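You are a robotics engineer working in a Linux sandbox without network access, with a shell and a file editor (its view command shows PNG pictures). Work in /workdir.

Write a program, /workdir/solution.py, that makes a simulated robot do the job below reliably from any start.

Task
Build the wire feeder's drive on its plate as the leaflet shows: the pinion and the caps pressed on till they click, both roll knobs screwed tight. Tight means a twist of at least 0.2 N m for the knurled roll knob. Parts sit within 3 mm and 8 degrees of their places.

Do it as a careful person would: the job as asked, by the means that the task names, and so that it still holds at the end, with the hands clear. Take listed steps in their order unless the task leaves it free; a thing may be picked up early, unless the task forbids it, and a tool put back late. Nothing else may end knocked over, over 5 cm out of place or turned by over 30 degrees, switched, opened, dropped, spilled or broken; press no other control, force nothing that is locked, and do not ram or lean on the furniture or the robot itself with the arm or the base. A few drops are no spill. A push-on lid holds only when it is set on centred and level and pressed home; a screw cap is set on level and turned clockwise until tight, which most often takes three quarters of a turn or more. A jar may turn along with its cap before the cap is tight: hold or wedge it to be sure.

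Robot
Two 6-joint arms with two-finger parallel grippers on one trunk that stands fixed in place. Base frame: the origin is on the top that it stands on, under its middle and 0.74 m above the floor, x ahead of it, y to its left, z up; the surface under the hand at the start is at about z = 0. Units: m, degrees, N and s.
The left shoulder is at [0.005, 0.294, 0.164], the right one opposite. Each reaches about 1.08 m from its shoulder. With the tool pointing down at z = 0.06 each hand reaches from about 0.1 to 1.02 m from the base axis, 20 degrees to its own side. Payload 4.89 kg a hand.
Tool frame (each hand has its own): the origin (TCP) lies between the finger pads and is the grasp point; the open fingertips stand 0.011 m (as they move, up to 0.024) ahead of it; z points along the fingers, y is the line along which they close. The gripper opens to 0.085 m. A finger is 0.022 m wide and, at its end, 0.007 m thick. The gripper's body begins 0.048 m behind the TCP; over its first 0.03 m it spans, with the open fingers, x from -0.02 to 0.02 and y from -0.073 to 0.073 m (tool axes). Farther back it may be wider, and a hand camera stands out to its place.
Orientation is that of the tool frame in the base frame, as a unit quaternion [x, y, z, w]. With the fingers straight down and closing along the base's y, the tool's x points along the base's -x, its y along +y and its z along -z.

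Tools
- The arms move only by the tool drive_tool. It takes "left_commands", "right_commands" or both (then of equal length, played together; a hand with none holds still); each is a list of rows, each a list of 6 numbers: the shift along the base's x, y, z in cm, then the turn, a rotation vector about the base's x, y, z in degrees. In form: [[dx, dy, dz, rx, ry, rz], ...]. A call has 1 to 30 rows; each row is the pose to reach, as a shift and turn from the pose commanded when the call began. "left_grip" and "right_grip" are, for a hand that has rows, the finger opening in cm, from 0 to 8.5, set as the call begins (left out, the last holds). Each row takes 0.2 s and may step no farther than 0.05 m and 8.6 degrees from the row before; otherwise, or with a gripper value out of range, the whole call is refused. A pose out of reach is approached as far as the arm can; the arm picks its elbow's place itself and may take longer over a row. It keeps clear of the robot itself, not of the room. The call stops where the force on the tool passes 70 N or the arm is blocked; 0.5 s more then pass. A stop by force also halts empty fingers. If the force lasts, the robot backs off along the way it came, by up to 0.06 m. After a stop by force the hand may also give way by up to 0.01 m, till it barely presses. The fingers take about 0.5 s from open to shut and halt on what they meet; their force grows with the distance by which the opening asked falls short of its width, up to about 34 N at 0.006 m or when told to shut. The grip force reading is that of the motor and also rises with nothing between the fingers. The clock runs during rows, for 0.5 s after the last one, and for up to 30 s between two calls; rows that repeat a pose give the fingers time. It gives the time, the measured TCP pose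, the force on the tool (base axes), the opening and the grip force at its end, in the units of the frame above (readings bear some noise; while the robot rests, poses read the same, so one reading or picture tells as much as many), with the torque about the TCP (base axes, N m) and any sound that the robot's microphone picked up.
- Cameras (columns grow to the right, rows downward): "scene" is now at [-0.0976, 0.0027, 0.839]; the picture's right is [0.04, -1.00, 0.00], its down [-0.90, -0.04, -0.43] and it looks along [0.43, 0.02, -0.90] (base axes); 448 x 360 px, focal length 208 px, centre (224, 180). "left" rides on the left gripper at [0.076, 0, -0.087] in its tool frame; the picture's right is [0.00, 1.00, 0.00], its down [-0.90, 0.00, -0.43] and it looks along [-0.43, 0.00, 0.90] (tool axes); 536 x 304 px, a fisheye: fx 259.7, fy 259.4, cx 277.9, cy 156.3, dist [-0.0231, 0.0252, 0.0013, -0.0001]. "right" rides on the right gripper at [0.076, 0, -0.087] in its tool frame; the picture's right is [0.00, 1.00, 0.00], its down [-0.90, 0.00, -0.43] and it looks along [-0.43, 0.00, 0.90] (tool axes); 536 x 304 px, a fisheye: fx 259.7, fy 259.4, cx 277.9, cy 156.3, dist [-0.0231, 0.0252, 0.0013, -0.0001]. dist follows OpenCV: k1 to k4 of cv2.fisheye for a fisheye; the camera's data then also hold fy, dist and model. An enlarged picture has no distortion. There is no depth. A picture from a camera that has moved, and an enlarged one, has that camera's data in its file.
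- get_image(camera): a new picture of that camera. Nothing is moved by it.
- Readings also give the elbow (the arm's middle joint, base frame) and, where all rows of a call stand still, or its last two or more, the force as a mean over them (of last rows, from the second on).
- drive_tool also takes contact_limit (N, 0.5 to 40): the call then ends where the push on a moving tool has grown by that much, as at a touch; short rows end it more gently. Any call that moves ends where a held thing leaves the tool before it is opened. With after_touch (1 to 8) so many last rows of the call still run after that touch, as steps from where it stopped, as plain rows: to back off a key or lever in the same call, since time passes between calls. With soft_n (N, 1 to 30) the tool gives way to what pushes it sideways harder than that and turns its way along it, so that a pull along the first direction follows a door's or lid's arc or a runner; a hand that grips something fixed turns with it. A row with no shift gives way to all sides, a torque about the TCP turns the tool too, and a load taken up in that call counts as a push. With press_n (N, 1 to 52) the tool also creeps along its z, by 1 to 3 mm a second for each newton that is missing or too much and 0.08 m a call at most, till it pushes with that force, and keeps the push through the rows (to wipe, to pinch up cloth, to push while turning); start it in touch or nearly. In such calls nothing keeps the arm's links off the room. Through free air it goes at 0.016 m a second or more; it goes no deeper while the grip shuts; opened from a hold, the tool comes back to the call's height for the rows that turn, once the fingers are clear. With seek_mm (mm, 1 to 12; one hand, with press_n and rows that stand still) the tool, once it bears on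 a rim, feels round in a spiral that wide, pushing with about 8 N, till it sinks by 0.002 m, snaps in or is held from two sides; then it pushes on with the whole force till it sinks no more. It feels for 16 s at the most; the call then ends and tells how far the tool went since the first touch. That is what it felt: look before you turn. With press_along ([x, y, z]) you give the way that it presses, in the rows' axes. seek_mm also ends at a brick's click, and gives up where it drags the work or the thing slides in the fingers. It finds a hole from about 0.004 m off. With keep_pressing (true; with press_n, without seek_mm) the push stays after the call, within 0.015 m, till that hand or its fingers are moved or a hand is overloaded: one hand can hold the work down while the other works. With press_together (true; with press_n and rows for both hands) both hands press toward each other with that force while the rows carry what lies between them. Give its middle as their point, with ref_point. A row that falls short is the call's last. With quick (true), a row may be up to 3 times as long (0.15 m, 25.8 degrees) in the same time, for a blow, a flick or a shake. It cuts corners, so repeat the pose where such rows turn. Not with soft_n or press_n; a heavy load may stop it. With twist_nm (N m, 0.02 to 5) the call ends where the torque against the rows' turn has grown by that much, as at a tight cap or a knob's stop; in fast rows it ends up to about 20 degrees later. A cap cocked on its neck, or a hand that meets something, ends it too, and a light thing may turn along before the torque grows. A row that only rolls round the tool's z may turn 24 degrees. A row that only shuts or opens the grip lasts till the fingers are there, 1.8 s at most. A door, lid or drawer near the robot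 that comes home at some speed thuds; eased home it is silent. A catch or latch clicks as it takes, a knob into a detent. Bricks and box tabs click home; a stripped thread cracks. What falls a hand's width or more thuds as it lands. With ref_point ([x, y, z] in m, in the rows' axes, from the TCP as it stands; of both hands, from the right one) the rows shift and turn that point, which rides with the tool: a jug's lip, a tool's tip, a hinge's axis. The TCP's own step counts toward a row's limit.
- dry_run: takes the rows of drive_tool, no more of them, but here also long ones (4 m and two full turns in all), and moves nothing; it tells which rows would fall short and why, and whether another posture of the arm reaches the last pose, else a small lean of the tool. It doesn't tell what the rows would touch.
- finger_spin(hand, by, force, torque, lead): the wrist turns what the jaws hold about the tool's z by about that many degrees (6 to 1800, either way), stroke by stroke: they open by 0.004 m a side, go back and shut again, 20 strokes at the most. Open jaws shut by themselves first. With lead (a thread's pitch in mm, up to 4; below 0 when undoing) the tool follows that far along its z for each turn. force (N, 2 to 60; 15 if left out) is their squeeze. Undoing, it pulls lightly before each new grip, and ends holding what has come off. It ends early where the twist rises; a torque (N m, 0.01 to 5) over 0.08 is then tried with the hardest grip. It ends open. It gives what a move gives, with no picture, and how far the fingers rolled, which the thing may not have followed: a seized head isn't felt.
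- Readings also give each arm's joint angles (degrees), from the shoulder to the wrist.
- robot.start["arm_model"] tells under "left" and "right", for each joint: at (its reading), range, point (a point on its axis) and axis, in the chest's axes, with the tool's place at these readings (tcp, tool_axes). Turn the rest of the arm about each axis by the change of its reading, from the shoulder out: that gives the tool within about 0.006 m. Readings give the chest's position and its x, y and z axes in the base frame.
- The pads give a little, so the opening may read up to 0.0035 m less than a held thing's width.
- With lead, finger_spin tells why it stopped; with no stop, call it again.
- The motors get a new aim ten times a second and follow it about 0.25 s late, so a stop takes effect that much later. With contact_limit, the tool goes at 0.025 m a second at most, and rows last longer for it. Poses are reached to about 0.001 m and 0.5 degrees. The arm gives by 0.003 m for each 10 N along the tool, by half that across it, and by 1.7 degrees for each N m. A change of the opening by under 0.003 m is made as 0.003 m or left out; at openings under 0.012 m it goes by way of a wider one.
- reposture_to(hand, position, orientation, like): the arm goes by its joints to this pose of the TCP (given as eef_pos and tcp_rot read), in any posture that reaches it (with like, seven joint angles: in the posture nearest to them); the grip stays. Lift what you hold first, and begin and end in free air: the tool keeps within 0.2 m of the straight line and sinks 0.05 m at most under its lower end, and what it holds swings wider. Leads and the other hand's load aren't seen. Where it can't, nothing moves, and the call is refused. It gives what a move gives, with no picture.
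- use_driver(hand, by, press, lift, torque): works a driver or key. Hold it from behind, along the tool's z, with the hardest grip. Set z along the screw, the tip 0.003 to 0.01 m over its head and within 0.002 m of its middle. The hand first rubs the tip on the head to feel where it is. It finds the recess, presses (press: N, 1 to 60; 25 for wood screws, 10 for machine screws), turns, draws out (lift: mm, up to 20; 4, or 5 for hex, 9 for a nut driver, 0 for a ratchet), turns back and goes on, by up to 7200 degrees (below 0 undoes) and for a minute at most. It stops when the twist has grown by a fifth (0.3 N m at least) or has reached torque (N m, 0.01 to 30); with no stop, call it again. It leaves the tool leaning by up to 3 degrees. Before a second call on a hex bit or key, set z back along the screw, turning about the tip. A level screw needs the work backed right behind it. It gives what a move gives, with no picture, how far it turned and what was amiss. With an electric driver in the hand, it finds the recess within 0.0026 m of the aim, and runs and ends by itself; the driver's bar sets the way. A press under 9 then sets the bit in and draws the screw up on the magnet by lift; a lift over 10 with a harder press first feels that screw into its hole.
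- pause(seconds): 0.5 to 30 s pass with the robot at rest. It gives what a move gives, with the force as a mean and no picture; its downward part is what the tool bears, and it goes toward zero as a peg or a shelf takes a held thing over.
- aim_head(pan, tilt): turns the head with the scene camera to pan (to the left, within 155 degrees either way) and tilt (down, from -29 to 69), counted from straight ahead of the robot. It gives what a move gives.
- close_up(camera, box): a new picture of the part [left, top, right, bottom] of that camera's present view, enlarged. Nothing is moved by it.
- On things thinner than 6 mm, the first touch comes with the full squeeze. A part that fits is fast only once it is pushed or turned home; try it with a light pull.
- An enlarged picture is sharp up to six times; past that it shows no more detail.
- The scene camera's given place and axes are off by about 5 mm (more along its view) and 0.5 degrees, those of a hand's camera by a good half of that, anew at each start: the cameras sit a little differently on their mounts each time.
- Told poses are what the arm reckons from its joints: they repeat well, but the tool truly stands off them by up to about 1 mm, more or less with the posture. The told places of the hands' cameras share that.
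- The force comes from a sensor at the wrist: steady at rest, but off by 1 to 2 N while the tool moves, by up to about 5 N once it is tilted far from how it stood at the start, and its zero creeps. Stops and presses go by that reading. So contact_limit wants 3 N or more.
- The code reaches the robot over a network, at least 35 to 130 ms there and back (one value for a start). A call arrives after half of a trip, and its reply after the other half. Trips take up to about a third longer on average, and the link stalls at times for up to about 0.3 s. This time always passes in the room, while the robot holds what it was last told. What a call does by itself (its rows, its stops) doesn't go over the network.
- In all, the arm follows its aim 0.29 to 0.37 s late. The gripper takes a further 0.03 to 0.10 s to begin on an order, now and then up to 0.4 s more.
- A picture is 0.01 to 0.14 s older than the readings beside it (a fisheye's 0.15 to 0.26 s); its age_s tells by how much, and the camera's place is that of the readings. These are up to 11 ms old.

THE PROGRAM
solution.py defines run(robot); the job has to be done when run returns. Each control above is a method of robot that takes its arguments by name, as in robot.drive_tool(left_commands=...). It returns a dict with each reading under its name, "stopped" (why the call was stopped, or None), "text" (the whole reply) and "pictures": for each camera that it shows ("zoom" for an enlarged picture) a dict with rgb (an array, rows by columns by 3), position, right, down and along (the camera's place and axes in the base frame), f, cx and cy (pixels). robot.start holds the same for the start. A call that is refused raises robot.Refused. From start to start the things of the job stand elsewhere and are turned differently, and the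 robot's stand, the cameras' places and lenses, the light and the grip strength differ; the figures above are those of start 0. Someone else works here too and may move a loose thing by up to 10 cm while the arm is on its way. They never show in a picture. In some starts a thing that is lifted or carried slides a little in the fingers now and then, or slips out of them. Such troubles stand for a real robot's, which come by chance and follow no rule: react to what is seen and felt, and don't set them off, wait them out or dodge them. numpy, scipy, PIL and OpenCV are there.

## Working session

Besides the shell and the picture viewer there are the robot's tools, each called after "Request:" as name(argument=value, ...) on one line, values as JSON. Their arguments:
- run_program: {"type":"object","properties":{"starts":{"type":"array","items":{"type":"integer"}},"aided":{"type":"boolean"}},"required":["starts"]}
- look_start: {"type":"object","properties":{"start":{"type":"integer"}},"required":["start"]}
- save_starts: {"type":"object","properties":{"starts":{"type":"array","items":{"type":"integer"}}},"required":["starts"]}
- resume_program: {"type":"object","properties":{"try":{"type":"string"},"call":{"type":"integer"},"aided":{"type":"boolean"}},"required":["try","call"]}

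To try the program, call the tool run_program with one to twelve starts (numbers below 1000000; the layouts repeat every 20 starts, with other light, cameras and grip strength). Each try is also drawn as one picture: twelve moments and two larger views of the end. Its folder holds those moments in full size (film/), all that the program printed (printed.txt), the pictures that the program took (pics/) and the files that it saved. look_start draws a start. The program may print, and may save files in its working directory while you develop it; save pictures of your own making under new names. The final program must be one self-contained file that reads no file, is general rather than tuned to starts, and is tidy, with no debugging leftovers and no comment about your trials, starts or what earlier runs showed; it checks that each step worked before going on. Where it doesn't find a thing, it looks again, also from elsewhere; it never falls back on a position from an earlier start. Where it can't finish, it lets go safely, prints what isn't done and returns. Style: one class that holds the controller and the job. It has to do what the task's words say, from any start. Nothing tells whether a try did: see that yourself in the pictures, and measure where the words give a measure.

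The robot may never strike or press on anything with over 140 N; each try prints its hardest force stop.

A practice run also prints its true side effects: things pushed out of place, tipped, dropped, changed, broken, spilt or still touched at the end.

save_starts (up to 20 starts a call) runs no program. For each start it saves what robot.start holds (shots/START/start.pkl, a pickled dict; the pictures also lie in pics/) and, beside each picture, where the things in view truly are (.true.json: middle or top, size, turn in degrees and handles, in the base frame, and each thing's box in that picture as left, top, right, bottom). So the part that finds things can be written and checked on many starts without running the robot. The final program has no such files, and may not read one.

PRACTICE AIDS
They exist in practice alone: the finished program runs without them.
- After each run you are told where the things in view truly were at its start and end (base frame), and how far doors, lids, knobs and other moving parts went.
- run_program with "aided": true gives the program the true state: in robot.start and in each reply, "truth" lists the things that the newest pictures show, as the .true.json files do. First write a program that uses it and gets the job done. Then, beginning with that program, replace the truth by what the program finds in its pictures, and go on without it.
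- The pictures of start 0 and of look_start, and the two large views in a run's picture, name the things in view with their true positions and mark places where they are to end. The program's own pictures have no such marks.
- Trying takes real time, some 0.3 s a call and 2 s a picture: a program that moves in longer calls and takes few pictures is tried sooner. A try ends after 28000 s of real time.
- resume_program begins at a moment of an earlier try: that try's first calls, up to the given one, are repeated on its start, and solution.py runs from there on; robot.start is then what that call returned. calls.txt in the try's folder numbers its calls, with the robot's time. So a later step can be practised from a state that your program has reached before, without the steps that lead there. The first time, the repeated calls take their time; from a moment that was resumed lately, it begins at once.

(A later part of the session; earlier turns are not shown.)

View /workdir/tmp/a.png

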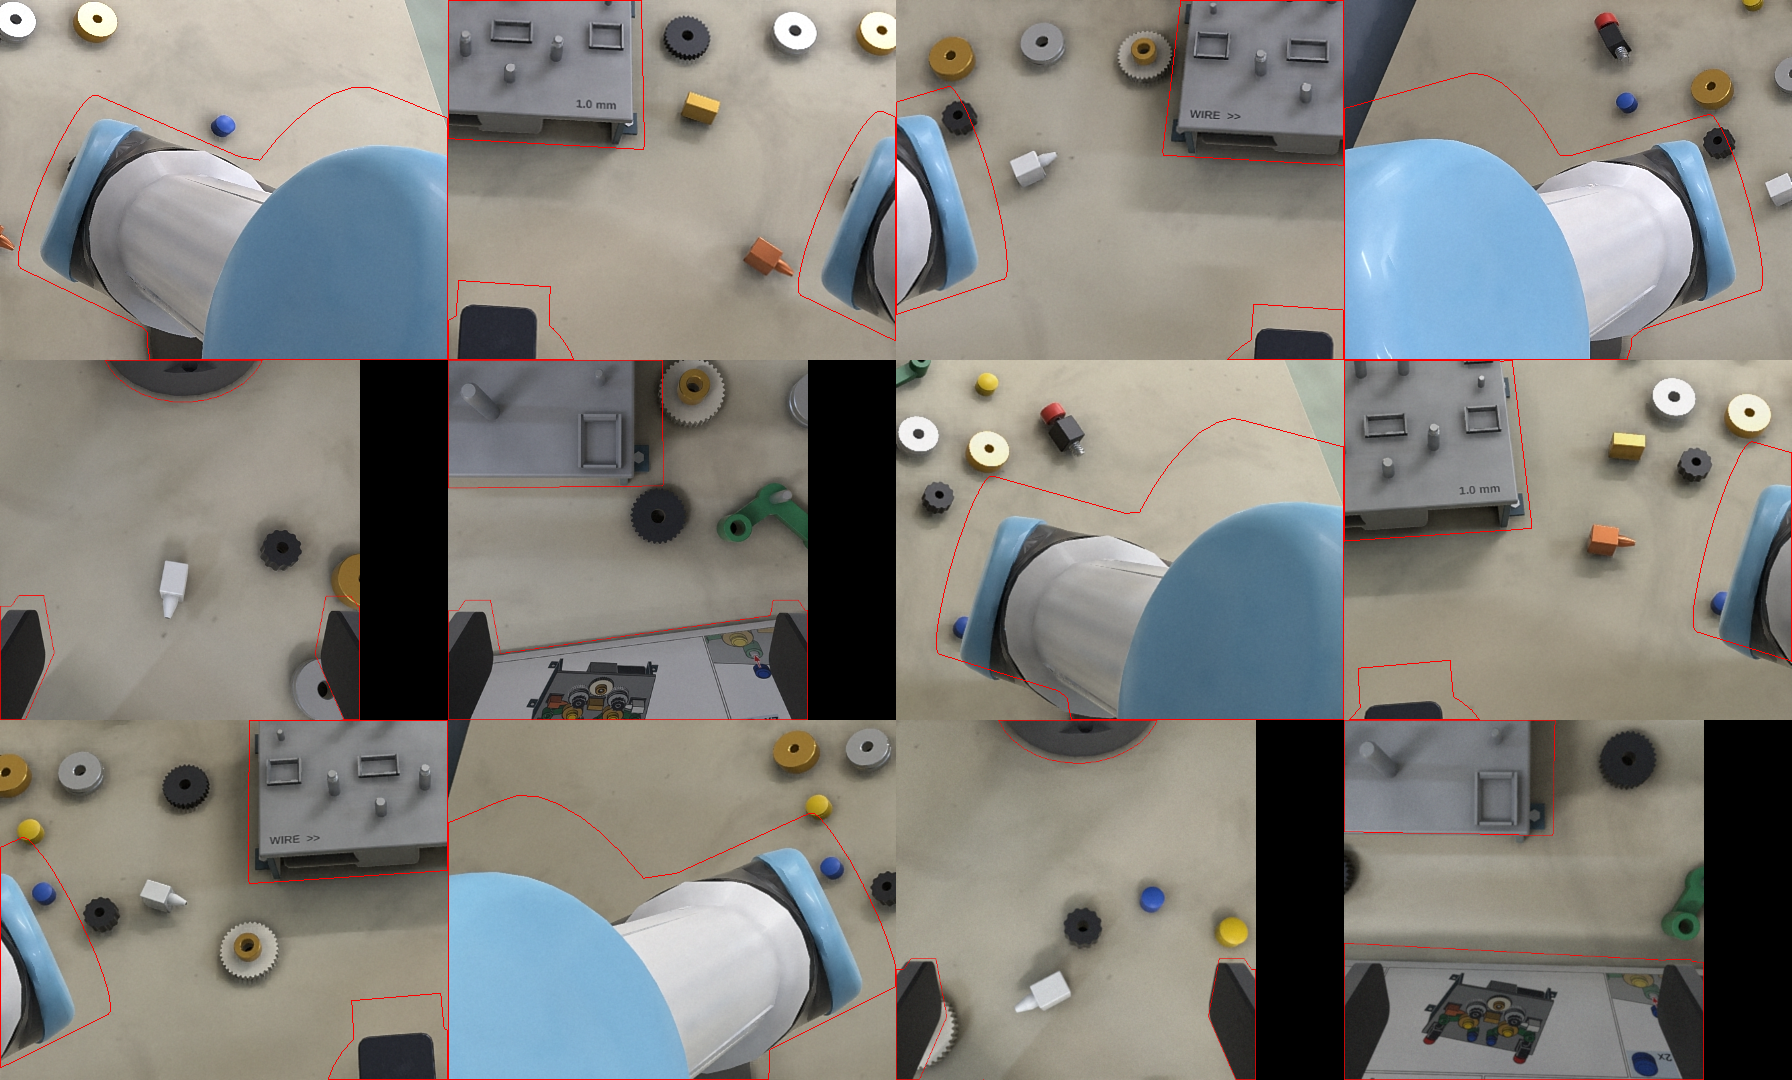

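```bash
cd /workdir && ls && cat geo.py
```

```text
__pycache__
build.py
data.py
dev.py
geo.py
m_parts.py
m_plate.py
m_plate2.py
main.py
measure.py
pics
runs
sheet.py
shots
solution.py
src
start0
tmp
from types import SimpleNamespace as Record

import cv2
import numpy as np
from scipy.spatial.transform import Rotation

MM = 0.001


def pose(position=(0, 0, 0), rotation=None):
    matrix = np.eye(4)
    matrix[:3, 3] = position
    if rotation is not None:
        matrix[:3, :3] = rotation
    return matrix


def turn(axis, degrees):
    return Rotation.from_euler(axis, degrees, degrees=True).as_matrix()


def flat(x, y, z, yaw=0.0):
    return pose((x, y, z), turn("z", yaw))


def yaw_of(frame):
    return np.degrees(np.arctan2(frame[1, 0], frame[0, 0]))


def moved(frame, points):
    return np.asarray(points, float) @ frame[:3, :3].T + frame[:3, 3]


def inverse(frame):
    return pose(-frame[:3, :3].T @ frame[:3, 3], frame[:3, :3].T)


def spun(frame, yaws, about=(0, 0, 0)):
    """The frame, turned by each yaw round the vertical through one of its points."""
    pivot = moved(frame, about)
    return [flat(*pivot, yaw) @ pose(-pivot) @ frame for yaw in yaws]


def nudged(frame, step):
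    """The frame after a shift (m) and a turn (rad), both in its own axes."""
    return frame @ pose(step[:3], Rotation.from_rotvec(step[3:]).as_matrix())


def unit(vectors):
    return vectors / (np.linalg.norm(vectors, axis=-1, keepdims=True) + 1e-12)


def loft(*rings):
    """A convex solid through parallel rings of corners (mm), with its faces and edges."""
    rings = np.array(rings, float) * MM
    corners, ahead = rings.reshape(-1, 3), np.roll(rings, -1, 1)
    middle = corners.mean(0)
    sides = unit(np.cross((ahead - rings)[1:], np.diff(rings, axis=0)))
    sides *= np.sign(np.sum(sides * (rings[:-1] - middle), 2, keepdims=True))
    cap = np.broadcast_to(unit(rings[-1].mean(0) - rings[0].mean(0)), rings[:1].shape)
    bands = np.concatenate([-cap, sides, cap])
    edges = np.concatenate([np.stack([rings[:-1], rings[1:], sides, np.roll(sides, 1, 1)], 2),
                            np.stack([rings, ahead, bands[:-1], bands[1:]], 2)]).reshape(-1, 4, 3)
    normals = np.vstack([sides.reshape(-1, 3), -cap[0, 0], cap[0, 0]])
    return [Record(edges=edges, normals=normals, offsets=(corners @ normals.T).max(0), corners=corners,
                   middle=middle, radius=np.linalg.norm(corners - middle, axis=1).max())]


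def ring(centre, radius, axis=2, count=36):
    angles = np.arange(count) * 2 * np.pi / count
    circle = np.stack([np.cos(angles), np.sin(angles), 0 * angles], 1) * radius
    return np.roll(circle, axis + 1, 1) + centre


def post(x, y, *profile):
    """An upright solid of revolution through (height, radius) pairs."""
    return loft(*[ring((x, y, z), radius, count=36 if profile[0][1] > 7 else 20) for z, radius in profile])


def rod(axis, height, *profile):
    """A lying solid of revolution along x or y through (place, radius) pairs."""
    return loft(*[ring(np.eye(3)[axis] * place + (0, 0, height), radius, axis, 20) for place, radius in profile])


def rectangle(x0, x1, y0, y1, z, inset=0.0):
    return [(x0 + inset, y0 + inset, z), (x1 - inset, y0 + inset, z), (x1 - inset, y1 - inset, z),
            (x0 + inset, y1 - inset, z)]


def block(x0, x1, y0, y1, z0, z1):
    return loft(rectangle(x0, x1, y0, y1, z0), rectangle(x0, x1, y0, y1, z1))


def bore(x, y, z, radius):
    """The rim of a hole in a top face: edges without a solid."""
    rim = ring((x, y, z), radius, count=24) * MM
    up = np.broadcast_to((0, 0, 1.0), rim.shape)
    return [Record(edges=np.stack([rim, np.roll(rim, -1, 0), up, -up], 1), normals=None)]


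def toothed(foot, top, radius, depth, teeth):
    """A wheel as the wavy outlines of its faces round a core that hides what lies behind it."""
    angles = np.arange(teeth * 6) * np.pi / (3 * teeth)
    reach = (radius + depth / 2 * np.cos(teeth * angles)) * MM
    pieces = post(0, 0, (foot, radius - depth / 2), (top, radius - depth / 2))
    pieces[0].edges = pieces[0].edges[:0]
    for z, sign in ((top, 1.0), (foot, -1.0)):
        rim = np.stack([reach * np.cos(angles), reach * np.sin(angles), 0 * angles + z * MM], 1)
        faces = np.broadcast_to((0, 0, sign), rim.shape), unit(rim * (1, 1, 0))
        pieces.append(Record(edges=np.stack([rim, np.roll(rim, -1, 0), *faces], 1), normals=None))
    return pieces


def shape(pieces, spacing):
    """Solids plus points sampled along all their edges."""
    edges = np.concatenate([piece.edges for piece in pieces])
    span = edges[:, 1] - edges[:, 0]
    counts = np.maximum(1, np.round(np.linalg.norm(span, axis=1) / (spacing * MM))).astype(int)
    index = np.repeat(np.arange(len(edges)), counts)
    share = np.concatenate([(np.arange(n) + 0.5) / n for n in counts])
    faces = edges[index, 2:]
    return Record(solids=[piece for piece in pieces if piece.normals is not None],
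                  points=edges[index, 0] + span[index] * share[:, None], tangents=unit(span[index]), faces=faces,
                  crease=np.sum(faces[:, 0] * faces[:, 1], 1) < 0.8)


def hidden(points, eye, bodies, margin=-0.25 * MM):
    """Which points are hidden from the eye by the (shape, pose) bodies."""
    result = np.zeros(len(points), bool)
    for body, frame in bodies:
        back = inverse(frame)
        start, end = moved(back, points), moved(back, eye)
        ray = end - start
        length2 = np.sum(ray * ray, 1)
        for solid in body.solids:
            share = np.clip(np.sum((solid.middle - start) * ray, 1) / length2, 0, 1)
            gap = np.linalg.norm(start + ray * share[:, None] - solid.middle, axis=1)
            near = np.flatnonzero((gap < solid.radius + margin) & ~result)
            if len(near):
                room = solid.offsets + margin - start[near] @ solid.normals.T
                rate = ray[near] @ solid.normals.T
                crossing = room / np.where(np.abs(rate) < 1e-12, 1e-12, rate)
                enters = np.where(rate <= -1e-12, crossing, 0).max(1)
                leaves = np.where(rate > -1e-12, crossing, 1).min(1)
                result[near] = enters < leaves
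    return result


def view_of(picture):
    frame = pose(picture["position"], np.array([picture["right"], picture["down"], picture["along"]]).T)
    frame[:3, :3] = Rotation.from_matrix(frame[:3, :3]).as_matrix()
    lens = np.array(picture["dist"]) if picture.get("model") == "fisheye" else None
    return Record(frame=frame, focal=np.array([picture["f"], picture.get("fy", picture["f"])]),
                  centre=np.array([picture["cx"], picture["cy"]]) - 0.5, lens=lens,
                  rgb=np.asarray(picture["rgb"]), cache={})


def pixels(view, points, frame=None):
    local = moved(inverse(view.frame if frame is None else frame), points)
    plane = local[..., :2] / np.maximum(local[..., 2:], 1e-3)
    if view.lens is not None:
        radius = np.linalg.norm(plane, axis=-1, keepdims=True) + 1e-12
        angle = np.arctan(radius)
        plane = plane / radius * angle * np.polyval(np.r_[view.lens[::-1], 1], angle ** 2)
    return plane * view.focal + view.centre


def landing(view, places, height):
    """Where the rays through these pixels of an enlarged picture reach that height."""
    plane = (places - view.centre) / view.focal
    rays = np.concatenate([plane, np.ones_like(plane[..., :1])], -1) @ view.frame[:3, :3].T
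    return view.frame[:3, 3] + rays * (height - view.frame[2, 3]) / np.minimum(rays[..., 2:], -1e-3)


def coarser(view, point, size):
    """The view, shrunk till a pixel covers that size (m) at the point."""
    factor = min(1.0, pixel_size(view, point) / size)
    rgb = cv2.resize(view.rgb, None, fx=factor, fy=factor, interpolation=cv2.INTER_AREA)
    return Record(frame=view.frame, focal=view.focal * factor, centre=(view.centre + 0.5) * factor - 0.5, lens=None,
                  rgb=rgb, cache={})


def silhouette(view, bodies):
    mask = np.zeros(view.rgb.shape[:2], np.uint8)
    for body, frame in bodies:
        for solid in body.solids:
            corners = moved(frame, solid.corners)
            if moved(inverse(view.frame), corners)[:, 2].min() > 0.005:
                cv2.fillConvexPoly(mask, cv2.convexHull(np.round(pixels(view, corners) * 4).astype(np.int32)), 1, shift=2)
    return mask


def inside(view, places, border=3):
    height, width = view.rgb.shape[:2]
    return np.all((places > border) & (places < (width - 1 - border, height - 1 - border)), -1)


def sample(image, places):
    places = np.ascontiguousarray(places, np.float32)
    return cv2.remap(image, places, None, cv2.INTER_LINEAR, borderMode=cv2.BORDER_REPLICATE)


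def toned(view, blur):
    """The picture, blurred, on a scale on which dark and bright edges count alike."""
    if blur not in view.cache:
        view.cache[blur] = cv2.GaussianBlur(np.log(view.rgb.astype(np.float32) + 25), (0, 0), blur)
    return view.cache[blur]


def contour(view, body, frame, others=()):
    """Indices of the body's edge points that the view should show."""
    eye = view.frame[:3, 3]
    facing = np.einsum("nkj,nj->nk", body.faces, moved(inverse(frame), eye) - body.points) > 0
    index = np.flatnonzero((facing[:, 0] != facing[:, 1]) | (body.crease & facing[:, 0]))
    index = index[inside(view, pixels(view, moved(frame, body.points[index])))]
    index = index[~hidden(moved(frame, body.points[index]), eye, [(body, frame)])]
    return index[~hidden(moved(frame, body.points[index]), eye, others, 0.8 * MM)]


def edge_axes(view, body, frame, index):
    """Pixels of edge points, with the edge's direction and normal in the picture."""
    places = pixels(view, moved(frame, body.points[index]))
    along = unit(pixels(view, moved(frame, body.points[index] + body.tangents[index] * 0.1 * MM)) - places)
    return places, along, along[:, ::-1] * (1, -1)


def pixel_size(view, point):
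    return np.linalg.norm(point - view.frame[:3, 3]) / view.focal[0]


def find_edges(view, body, frame, reach, others=()):
    """For each visible edge point, the best picture edge within reach (m) across it."""
    index = contour(view, body, frame, others)
    if len(index) < 4:
        return None
    places, along, across = edge_axes(view, body, frame, index)
    size = pixel_size(view, moved(frame, body.points[index].mean(0)))
    half = int(max(3, np.ceil(reach / size)))
    steps, taps = np.arange(-half - 1, half + 2), np.linspace(-1, 1, 5) * max(1.0, 0.7 * MM / size)
    grid = places[:, None] + across[:, None] * steps[:, None]
    profile = np.mean([sample(toned(view, 1.0), grid + along[:, None] * tap) for tap in taps], 0)
    slope = np.linalg.norm(profile[:, 2:] - profile[:, :-2], axis=2)
    peak = (slope[:, 1:-1] >= slope[:, 2:]) & (slope[:, 1:-1] > slope[:, :-2])
    merit = np.sqrt(slope[:, 1:-1]) * peak * np.exp(-0.5 * (steps[2:-2] / (0.7 * half)) ** 2)
    best, rows = merit.argmax(1) + 1, np.arange(len(index))
    before, top, after = (slope[rows, best + k] for k in (-1, 0, 1))
    offset = steps[best + 1] + np.clip(0.5 * (before - after) / (before - 2 * top + after - 1e-9), -1, 1)
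    weight = top ** 2 / (top ** 2 + 0.06 ** 2) * (merit.max(1) > 0)
    return Record(view=view, index=index, points=body.points[index], across=across, weight=weight, size=size,
                  found=places + across * offset[:, None])


def misfit(match, frame, camera=None):
    """How far (m) the model's edges lie from the matched picture edges."""
    places = pixels(match.view, moved(frame, match.points), camera)
    return np.sum((places - match.found) * match.across, 1) * match.size


def solve(residuals, weights, start, spread, noise):
    """Robust least squares that keeps each unknown within about its spread of zero; gives values and errors."""
    values, spread = np.array(start, float), np.asarray(spread, float)
    base = residuals(values)
    slopes = np.stack([(residuals(values + 1e-6 * row) - base) / 1e-6 for row in np.eye(len(values))], 1) * spread
    change = np.zeros(len(values))
    for widen in (4, 3, 2, 1.5, 1, 1, 1, 1):
        error = base + slopes @ change
        gain = weights / (1 + (error / (noise * widen)) ** 2) ** 2 / (4 * noise) ** 2
        normal = slopes.T @ (slopes * gain[:, None]) + np.eye(len(values))
        change -= np.linalg.solve(normal, slopes.T @ (gain * error) + values / spread + change)
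    return values + change * spread, np.sqrt(np.diag(np.linalg.inv(normal))) * spread


def edge_field(view, blur):
    """Per pixel, the edge direction as a doubled angle, of length near 1 where there is a clear edge."""
    if ("field", blur) not in view.cache:
        image = toned(view, blur)
        gx, gy = (cv2.Sobel(image, cv2.CV_32F, *order) * blur / 8 for order in ((1, 0), (0, 1)))
        xx, yy, xy = (gx * gx).sum(2), (gy * gy).sum(2), (gx * gy).sum(2)
        view.cache["field", blur] = np.dstack([xx - yy, 2 * xy]) / (xx + yy + 0.03 ** 2)[..., None]
    return view.cache["field", blur]


def agreement(view, blur, places, across):
    field = sample(edge_field(view, blur), places)
    return field[..., 0] * (across[:, 0] ** 2 - across[:, 1] ** 2) + field[..., 1] * 2 * across[:, 0] * across[:, 1]


def search(view, body, trials, reach, step, others=(), axes=np.eye(3)[:2]):
    """The pose, among the trial poses shifted along the axes within reach, whose edges agree best with the picture."""
    blur = float(np.clip(round(0.6 * step / pixel_size(view, trials[0][:3, 3])), 1, 8))
    line = np.arange(-round(reach / step), round(reach / step) + 1) * step
    shifts = np.stack(np.meshgrid(*[line] * len(axes)), -1).reshape(-1, len(axes))
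    shifts = shifts[np.linalg.norm(shifts, axis=1) <= reach + step / 2]
    best, best_score = trials[0], 0.0
    for trial in trials:
        index = contour(view, body, trial, others)
        if len(index) < 16:
            continue
        index = index[np.linspace(0, len(index) - 1, min(len(index), 300)).astype(int)]
        places, _, across = edge_axes(view, body, trial, index)
        points = moved(trial, body.points[index])
        slopes = np.array([pixels(view, points + axis * MM) - places for axis in axes]) / MM
        scores = agreement(view, blur, places + np.tensordot(shifts, slopes, 1), across).mean(1)
        if scores.max() > best_score:
            best, best_score = pose(shifts[scores.argmax()] @ axes) @ trial, scores.max()
    return best, best_score


def fit(view, body, frame, spread, reaches, others=(), basis=None):
    """Refines a pose on the picture's edges; spread (mm, degrees, in the basis) tells how far off it may be."""
    basis = pose(frame[:3, 3]) if basis is None else basis
    relative = inverse(basis) @ frame
    spread, values = np.r_[np.array(spread[:3]) * MM, np.radians(spread[3:])] + 1e-7, np.zeros(6)
    for reach in reaches:
        match = find_edges(view, body, nudged(basis, values) @ relative, reach * MM, others)
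        if match is None:
            return frame, 0.0
        values, _ = solve(lambda step: misfit(match, nudged(basis, step) @ relative), match.weight, values, spread,
                          max(0.2 * reach * MM, 0.15 * MM, 0.5 * match.size))
    frame = nudged(basis, values) @ relative
    close = np.abs(misfit(match, frame)) < max(0.45 * MM, 0.8 * match.size)
    return frame, float(np.mean(close * match.weight))


def distance(points, bodies):
    """A lower bound on the least distance from the points to the bodies; below zero where they cut in."""
    least = 0.03
    for body, frame in bodies:
        local = moved(inverse(frame), points)
        for solid in body.solids:
            near = local[np.linalg.norm(local - solid.middle, axis=1) < solid.radius + least]
            if len(near):
                least = min(least, (near @ solid.normals.T - solid.offsets).max(1).min())
    return least
```

```bash
cd /workdir && cat src/models.py && cat src/vision.py
```

```text
def pocket(x, y, half_x, half_y):
    wall = [(0, 0), (3.05, 0), (3.05, 5), (1.45, 5), (0, 2.5)]
    pieces = []
    for side in (1, -1):
        pieces += loft(*[[(x + side * (half_x + out), y + end * (half_y + 3.05), z) for out, z in wall]
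                         for end in (1, -1)])
        pieces += loft(*[[(x + end * half_x, y + side * (half_y + out), z) for out, z in wall] for end in (1, -1)])
    return pieces


def pin(x, y, foot, top, radius, lead, tip):
    return post(x, y, (foot, radius), (top - lead, radius), (top, tip))


def plate_shape():
    rounding = ((-10, 1.5), (-9.55, 0.45), (-8.5, 0), (-1.5, 0), (-0.45, 0.45), (0, 1.5))
    pieces = loft(*[rectangle(-101.1, 101.1, -80.9, 80.9, z, inset) for z, inset in rounding])
    pieces += pin(0, MOTOR_Y, 0, 19.9, 4.95, 2.3, 3.5) + pocket(0, WIRE_Y, 14.25, 6.3)
    for side in (1, -1):
        pieces += pin(side * SHAFT[0], SHAFT[1], 0, 24.2, 4.95, 2.5, 4)
        pieces += pin(side * SHAFT[0], SHAFT[1], 24.2, 32.35, 4, 1.75, 2.95)
        pieces += pin(side * PIVOT[0], PIVOT[1], 0, 32.85, 4.95, 2.3, 3.5)
        pieces += pin(side * STOP[0], STOP[1], 0, 11.95, 2.97, 1.6, 1.95)
        pieces += pocket(side * GUIDE_X, WIRE_Y, 11.28, 8.28)
        pieces += pocket(side * TENSIONER[0], TENSIONER[1], 9.3, 12.25)
    return shape(pieces, 2.0)


def disc(radius, foot, top, hole):
    return post(0, 0, (foot, radius), (top, radius)) + bore(0, 0, top, hole)


def cap(radius):
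    return post(0, 0, (0, radius), (11.8, radius), (13.2, 0.6 * radius), (14, 0.15 * radius))


def nosed_guide():
    return block(-10.75, 10.75, -7.8, 7.8, 0, 25.8) + rod(0, 17, (10.75, 4.9), (15, 4.9), (26, 2.2))


def tensioner():
    return (block(-8.7, 8.7, -11.75, 11.75, 0, 23.75) + rod(1, 12.7, (-24, 4.6), (-11.75, 4.6))
            + rod(1, 12.7, (11.75, 3.5), (16.5, 3.5)) + rod(1, 12.7, (16.5, 10), (29.9, 10)))


def lever(side):
    """A pressure arm, with its origin under the roll's axle."""
    pieces = post(0, 0, (0, 11.4), (10, 11.4)) + pin(0, 0, 10, 32.85, 4, 2.3, 2.8)
    for centre, top, hole in ((PIVOT, 23.25, 5.27), (STOP, 19.2, 3.87)):
        end = np.subtract(centre, AXLE) * (side, 1)
        across = unit(end)[::-1] * (7.35, -7.35)
        pieces += post(*end, (0, 9.9), (top, 9.9)) + bore(*end, top, hole)
        pieces += loft(*[[(*corner, z) for corner in (across, end + across, end - across, -across)] for z in (0, 8.95)])
    return pieces


def lever_grips(side):
    pivot, stop = (np.subtract(centre, AXLE) * (side, 1) for centre in (PIVOT, STOP))
    return [grip(8, 14), grip(20, 11.5, at=pivot), grip(20, 10.5, at=stop)]


def grip(width, tips, at=(0, 0), closing=None):
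    """Where to hold a part (mm): its width there, the fingertips' height, and for flat sides the closing line."""
    return Record(width=width * MM, tips=tips * MM, at=np.array(at) * MM, closing=closing)


def kind(name, pieces, palette, spot, grips, symmetry=None, fastening=None, detail=None, teeth=1):
    """A kind of part.

    palette gives the least share of its colours in a picture, and spot (mm) the middle and radius of the first one.
    symmetry is the turn after which it is the same, None for a round one; detail is its shape with the teeth.
    """
    body = shape(pieces, 1.2)
    corners = np.vstack([solid.corners for solid in body.solids])
    middle = (corners.min(0) + corners.max(0)) / 2
    return Record(name=name, body=body, detail=shape(detail, 1.2) if detail else body, teeth=teeth, palette=palette,
                  spot=np.array(spot[:3]) * MM, spot_radius=spot[3] * MM, grips=grips, symmetry=symmetry,
                  fastening=fastening, corners=corners, middle=middle,
                  radius=np.linalg.norm(corners - middle, axis=1).max())


def seat(part, x, y, z, entry, yaw=0):
    """A part's place on the plate; entry is how high above it the part first meets its pin or pocket (mm)."""
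    where = "" if x == 0 or part.name.split()[0] in ("left", "right", "inlet", "outlet") else "left " if x < 0 else "right "
    return Record(kind=part, name=where + part.name, frame=flat(x * MM, y * MM, z * MM, yaw), entry=entry * MM)


def tip_reach(opening):
    """How far the fingertips stand ahead of the TCP at this opening."""
    return np.sqrt(0.0575 ** 2 - (opening / 2 - 0.0057) ** 2) - 0.033


@lru_cache(None)
def hand_shape(opening_mm):
    """The fingers (first) and the rest of the hand, in the tool frame."""
    half, tip = opening_mm / 2, tip_reach(opening_mm * MM) / MM
    fingers, rest = [], []
    for side in (1, -1):
        for x, inner, outer, low, high in ((11.2, 0, 7.5, 0, 38), (11.2, 7, 13.5, 5.5, 42)):
            fingers += block(-x, x, side * (half + inner), side * (half + outer), tip - high, tip - low)
        fingers += loft(rectangle(-15, 15, side * (half + 1), side * (half + 15), tip - 38),
                        rectangle(-16, 16, side * (half + 1), side * (half + 32), tip - 45))
        rest += loft(rectangle(-16, 16, side * (half + 1), side * (half + 32), tip - 45),
                     rectangle(-20, 20, side * 5, side * 71, tip - 85))
        rest += block(-20, 20, 0, side * 71, -100, tip - 85)
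    rest += post(0, 0, (-250, 42), (-100, 42)) + block(-55, -28, -17, 17, -125, -84)
    camera = block(62, 99, -22, 22, -122, -84)
    return shape(fingers, 2.5), shape(fingers + rest, 6), shape(fingers + rest + camera, 5)


def upper_arm_shape(side, elbow):
    """An arm from its foot to its elbow (mm ahead and up), in a frame that turns with the first joint."""
    pieces = post(0, 0, (0, 80), (25, 80), (235, 66))
    pieces += loft(ring((0, -side * 138, 164), 64), ring((elbow[0], -side * 138, elbow[1]), 64))
    for ahead, up in ((0, 164), elbow):
        pieces += loft(ring((ahead, side * 60, up), 68, 1), ring((ahead, -side * 212, up), 68, 1))
    return shape(pieces, 50)


BENCH = np.array([(0.04, -0.62), (0.68, 0.62)])

# The plate's frame (mm): origin in the middle of its top, x along the wire, y toward the leaflet.
PLATE_HEIGHT = 66 * MM
MOTOR_Y, WIRE_Y, GUIDE_X = -50.0, -8.37, 79.33
SHAFT, AXLE, PIVOT = (37.67, -28.2), (37.7, 11.4), (17.85, 43.15)
STOP, TENSIONER = (81.3, 25.35), (81.35, 61.1)
PLATE = plate_shape()
PLATE_STAND = shape(block(-101, 101, -81, 81, -66, -1) + block(-119, 119, -81, 81, -66, -57), 20)

MAST = shape(post(25, 0, (0, 62), (40, 62)) + block(-20, 62, -28, 28, 0, 210), 20)
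LEAFLET = shape(loft(*[[(x, 0.5045 * along + 0.86 * back, 0.8634 * along - 0.5 * back)
                        for x, along in ((-211, 1), (211, 1), (211, 302), (-211, 302))] for back in (0, 3)]), 4)

# Logarithms of red and blue over green, less those of the table top.
HUES = {"table": (0, 0), "pale": (-0.04, 0.11), "black": (-0.04, 0.11), "brass": (0.2, -0.6), "yellow": (0.11, -1.1),
        "copper": (0.45, -0.32), "red": (0.8, 0.05), "green": (-0.5, -0.18), "blue": (-0.5, 0.75)}
LABEL = {colour: index for index, colour in enumerate(HUES)}

GUIDE_GRIPS = [grip(16, 12, closing=90), grip(37, 10, at=(7.6, 0), closing=0)]
PINION = kind("motor pinion", post(0, 0, (0, 23.2), (10, 23.2)) + disc(10.85, 10, 21.65, 5.3),
              {"brass": 0.08, "pale": 0.25}, (0, 0, 18, 10), [grip(22, 11.5)], fastening="press",
              detail=toothed(0, 10, 23.2, 1.8, 36) + disc(10.85, 10, 21.65, 5.3), teeth=36)
GEAR = kind("roll gear", disc(19.7, 0, 10, 5.27), {"black": 0.6}, (0, 0, 7, 19), [grip(39, 2)],
            detail=toothed(0, 10, 19.7, 1.8, 30) + bore(0, 0, 10, 5.27), teeth=30)
INLET = kind("inlet guide", nosed_guide(), {"pale": 0.6}, (2, 0, 14, 11), GUIDE_GRIPS, 360)
CENTRE = kind("centre guide", block(-13.6, 13.6, -5.8, 5.8, 0, 26.7), {"brass": 0.4}, (0, 0, 13, 10),
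              [grip(12, 13, closing=90), grip(28, 13, closing=0)], 180)
OUTLET = kind("outlet guide", nosed_guide(), {"copper": 0.5}, (2, 0, 14, 11), GUIDE_GRIPS, 360)
LEFT_ARM = kind("left pressure arm", lever(-1), {"green": 0.5}, (-7, 14, 8, 24), lever_grips(-1), 360)
RIGHT_ARM = kind("right pressure arm", lever(1), {"green": 0.5}, (7, 14, 8, 24), lever_grips(1), 360)
SPRING = kind("spring tensioner", tensioner(), {"red": 0.12, "black": 0.2}, (0, 23, 13, 8),
              [grip(18, 9, closing=0), grip(56, 6, at=(0, 3), closing=90)], 360)
FEED_ROLL = kind("feed roll", disc(19.25, 0.4, 13.55, 5.27), {"pale": 0.6}, (0, 0, 10, 19), [grip(39, 3)])
PRESSURE_ROLL = kind("pressure roll", disc(19, 0.3, 13.55, 4.27), {"brass": 0.25}, (0, 0, 8, 19), [grip(38, 3)])
KNOB = kind("roll knob", post(0, 0, (0, 8.6), (4.5, 8.6)) + disc(13.1, 4.5, 17.8, 4.27), {"black": 0.6},
            (0, 0, 12, 13), [grip(27, 6.5)], fastening="screw", teeth=12,
            detail=post(0, 0, (0, 8.6), (4.5, 8.6)) + toothed(4.5, 17.8, 13.05, 1.2, 12) + bore(0, 0, 17.8, 4.27))
AXLE_CAP = kind("axle cap", cap(9.87), {"yellow": 0.5}, (0, 0, 8, 10), [grip(20, 2.5)], fastening="press")
PIVOT_CAP = kind("pivot cap", cap(8.4), {"blue": 0.5}, (0, 0, 8, 8), [grip(17, 2.5)], fastening="press")
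KINDS = [PINION, GEAR, INLET, CENTRE, OUTLET, LEFT_ARM, RIGHT_ARM, SPRING, FEED_ROLL, PRESSURE_ROLL, KNOB, AXLE_CAP,
         PIVOT_CAP]

# The leaflet's steps 2 to 11.
SEATS = [seat(PINION, 0, MOTOR_Y, 0, 20),
         *[seat(GEAR, side * SHAFT[0], SHAFT[1], 0, 32.4) for side in (-1, 1)],
         seat(OUTLET, GUIDE_X, WIRE_Y, 0, 5, 180), seat(CENTRE, 0, WIRE_Y, 0, 5), seat(INLET, -GUIDE_X, WIRE_Y, 0, 5),
         seat(LEFT_ARM, -AXLE[0], AXLE[1], 0, 33), seat(RIGHT_ARM, *AXLE, 0, 33),
         *[seat(SPRING, side * TENSIONER[0], TENSIONER[1], 0, 12) for side in (-1, 1)],
         *[seat(FEED_ROLL, side * SHAFT[0], SHAFT[1], 10, 22.4) for side in (-1, 1)],
         *[seat(PRESSURE_ROLL, side * AXLE[0], AXLE[1], 10, 23) for side in (-1, 1)],
         *[seat(KNOB, side * SHAFT[0], SHAFT[1], 24, 8.4) for side in (-1, 1)],
         *[seat(AXLE_CAP, side * AXLE[0], AXLE[1], 24, 9) for side in (-1, 1)],
         *[seat(PIVOT_CAP, side * PIVOT[0], PIVOT[1], 24, 9) for side in (-1, 1)]]


def colour_labels(view, free):
    """For each pixel, the colour of HUES that it is nearest to, taking the bulk of the free pixels as table."""
    light = cv2.GaussianBlur(np.log(view.rgb.astype(np.float32) + 8), (0, 0), 0.8)
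    light -= np.median(light[free], 0)
    hue = light[..., (0, 2)] - light[..., 1:2]
    labels = np.linalg.norm(hue[..., None, :] - list(HUES.values()), axis=-1).argmin(-1)
    labels[(labels <= LABEL["pale"]) & (light.mean(2) < np.where(labels == LABEL["pale"], -0.45, -0.9))] = LABEL["black"]
    return labels


def colour_support(view, labels, free, part_kind, frame):
    """From 0 to 1, how well the colours in and round the part's outline suit its kind."""
    mask = silhouette(view, [(part_kind.body, frame)])
    inner = labels[(cv2.erode(mask, None) > 0) & free]
    outer = labels[(cv2.dilate(mask, None, iterations=5) > cv2.dilate(mask, None, iterations=2)) & free]
    if len(inner) < 0.3 * mask.sum() + 10 or len(outer) < 10:
        return 0.0
    share = np.bincount(inner, minlength=len(HUES)) / len(inner)
    own = [LABEL[colour] for colour in part_kind.palette]
    foreign = sum(share[label] for label in range(LABEL["brass"], len(HUES)) if label not in own)
    spill = np.mean(outer == own[0]) * (1 if own[0] >= LABEL["brass"] else 0.4)
    enough = min(1, *(share[own] / list(part_kind.palette.values())))
    return enough * (1 - spill) * np.clip(1.4 - 2 * foreign, 0, 1)


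def colour_peaks(mask, radius):
    """The pixels round which a patch of about that radius (pixels) has much of the mask."""
    density = cv2.GaussianBlur(mask.astype(np.float32), (0, 0), 0.6 * radius)
    peaks = (density == cv2.dilate(density, None, iterations=int(radius))) & (density > 0.14)
    rows, columns = np.nonzero(peaks)
    return np.stack([columns, rows], 1)[np.argsort(-density[rows, columns])[:8]]


def clash(part, other):
    gap = np.linalg.norm(moved(part.frame, part.kind.middle) - moved(other.frame, other.kind.middle))
    if gap > part.kind.radius + other.kind.radius:
        return False
    return (gap < (0.024 if part.kind is other.kind else 0.012)
            or distance(moved(part.frame, part.kind.body.points), [(other.kind.body, other.frame)]) < -2.5 * MM)


def distinct(parts):
    """The parts, without those that stand where an earlier one does."""
    kept = []
    for part in parts:
        if not any(clash(part, other) for other in kept):
            kept.append(part)
    return kept


def spot_parts(view, screens):
    """The parts that an enlarged picture shows on the table, best first; screens are known bodies in the way."""
    view = coarser(view, landing(view, view.centre, 0), 0.8 * MM)
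    size = pixel_size(view, landing(view, view.centre, 0))
    ground = landing(view, np.moveaxis(np.indices(view.rgb.shape[:2])[::-1], 0, -1), 0)
    free = np.all((ground[..., :2] > BENCH[0]) & (ground[..., :2] < BENCH[1]), -1)
    free &= cv2.dilate(silhouette(view, screens), None) == 0
    if free.sum() < 500:
        return []
    labels = colour_labels(view, free)
    sharp = np.linalg.norm(edge_field(view, 1.0), axis=2) > 0.6
    busy = free & (cv2.dilate(sharp.astype(np.uint8), None, iterations=int(0.007 / size)) > 0)
    parts = []
    for part_kind in KINDS:
        yaws = np.arange(0, part_kind.symmetry or 1, min(15, 0.36 / part_kind.radius))
        for place in colour_peaks(busy & (labels == LABEL[next(iter(part_kind.palette))]), part_kind.spot_radius / size):
            start = pose(landing(view, place, part_kind.spot[2]) - part_kind.spot)
            frame, score = search(view, part_kind.body, spun(start, yaws, part_kind.spot),
                                  0.004 + 0.6 * part_kind.spot_radius, 0.002, screens)
            if score > 0.2:
                trials = spun(frame, np.linspace(-6, 6, 7) if part_kind.symmetry else [0], part_kind.middle)
                frame, score = search(view, part_kind.body, trials, 0.002, 0.0007, screens)
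                parts.append(Record(kind=part_kind, frame=frame, edge=score,
                                    score=score * colour_support(view, labels, free, part_kind, frame)))
    return distinct(sorted((part for part in parts if part.score > 0.15), key=lambda part: -part.score))


def find_plate(view, guess, reach, yaws):
    frame, _ = search(view, PLATE, spun(guess, yaws), reach, 2 * pixel_size(view, guess[:3, 3]))
    frame, _ = search(view, PLATE, spun(frame, np.arange(-3, 3.1)), 0.008, 0.001)
    return fit(view, PLATE, frame, (5, 5, 0, 0, 0, 2), (3, 2, 2))


def find_leaflet(view, plate):
    """The leaflet stands behind the plate and faces the same way, more or less."""
    trials = [trial for x in np.arange(-0.24, 0.25, 0.08)
              for trial in spun(plate @ flat(x, 0.19, -PLATE_HEIGHT), np.arange(-24, 25, 2))]
    frame, _ = search(view, LEAFLET, trials, 0.08, 0.004, [(PLATE_STAND, plate)])
    return search(view, LEAFLET, spun(frame, np.arange(-2, 2.1, 0.5)), 0.012, 0.001, [(PLATE_STAND, plate)])
```

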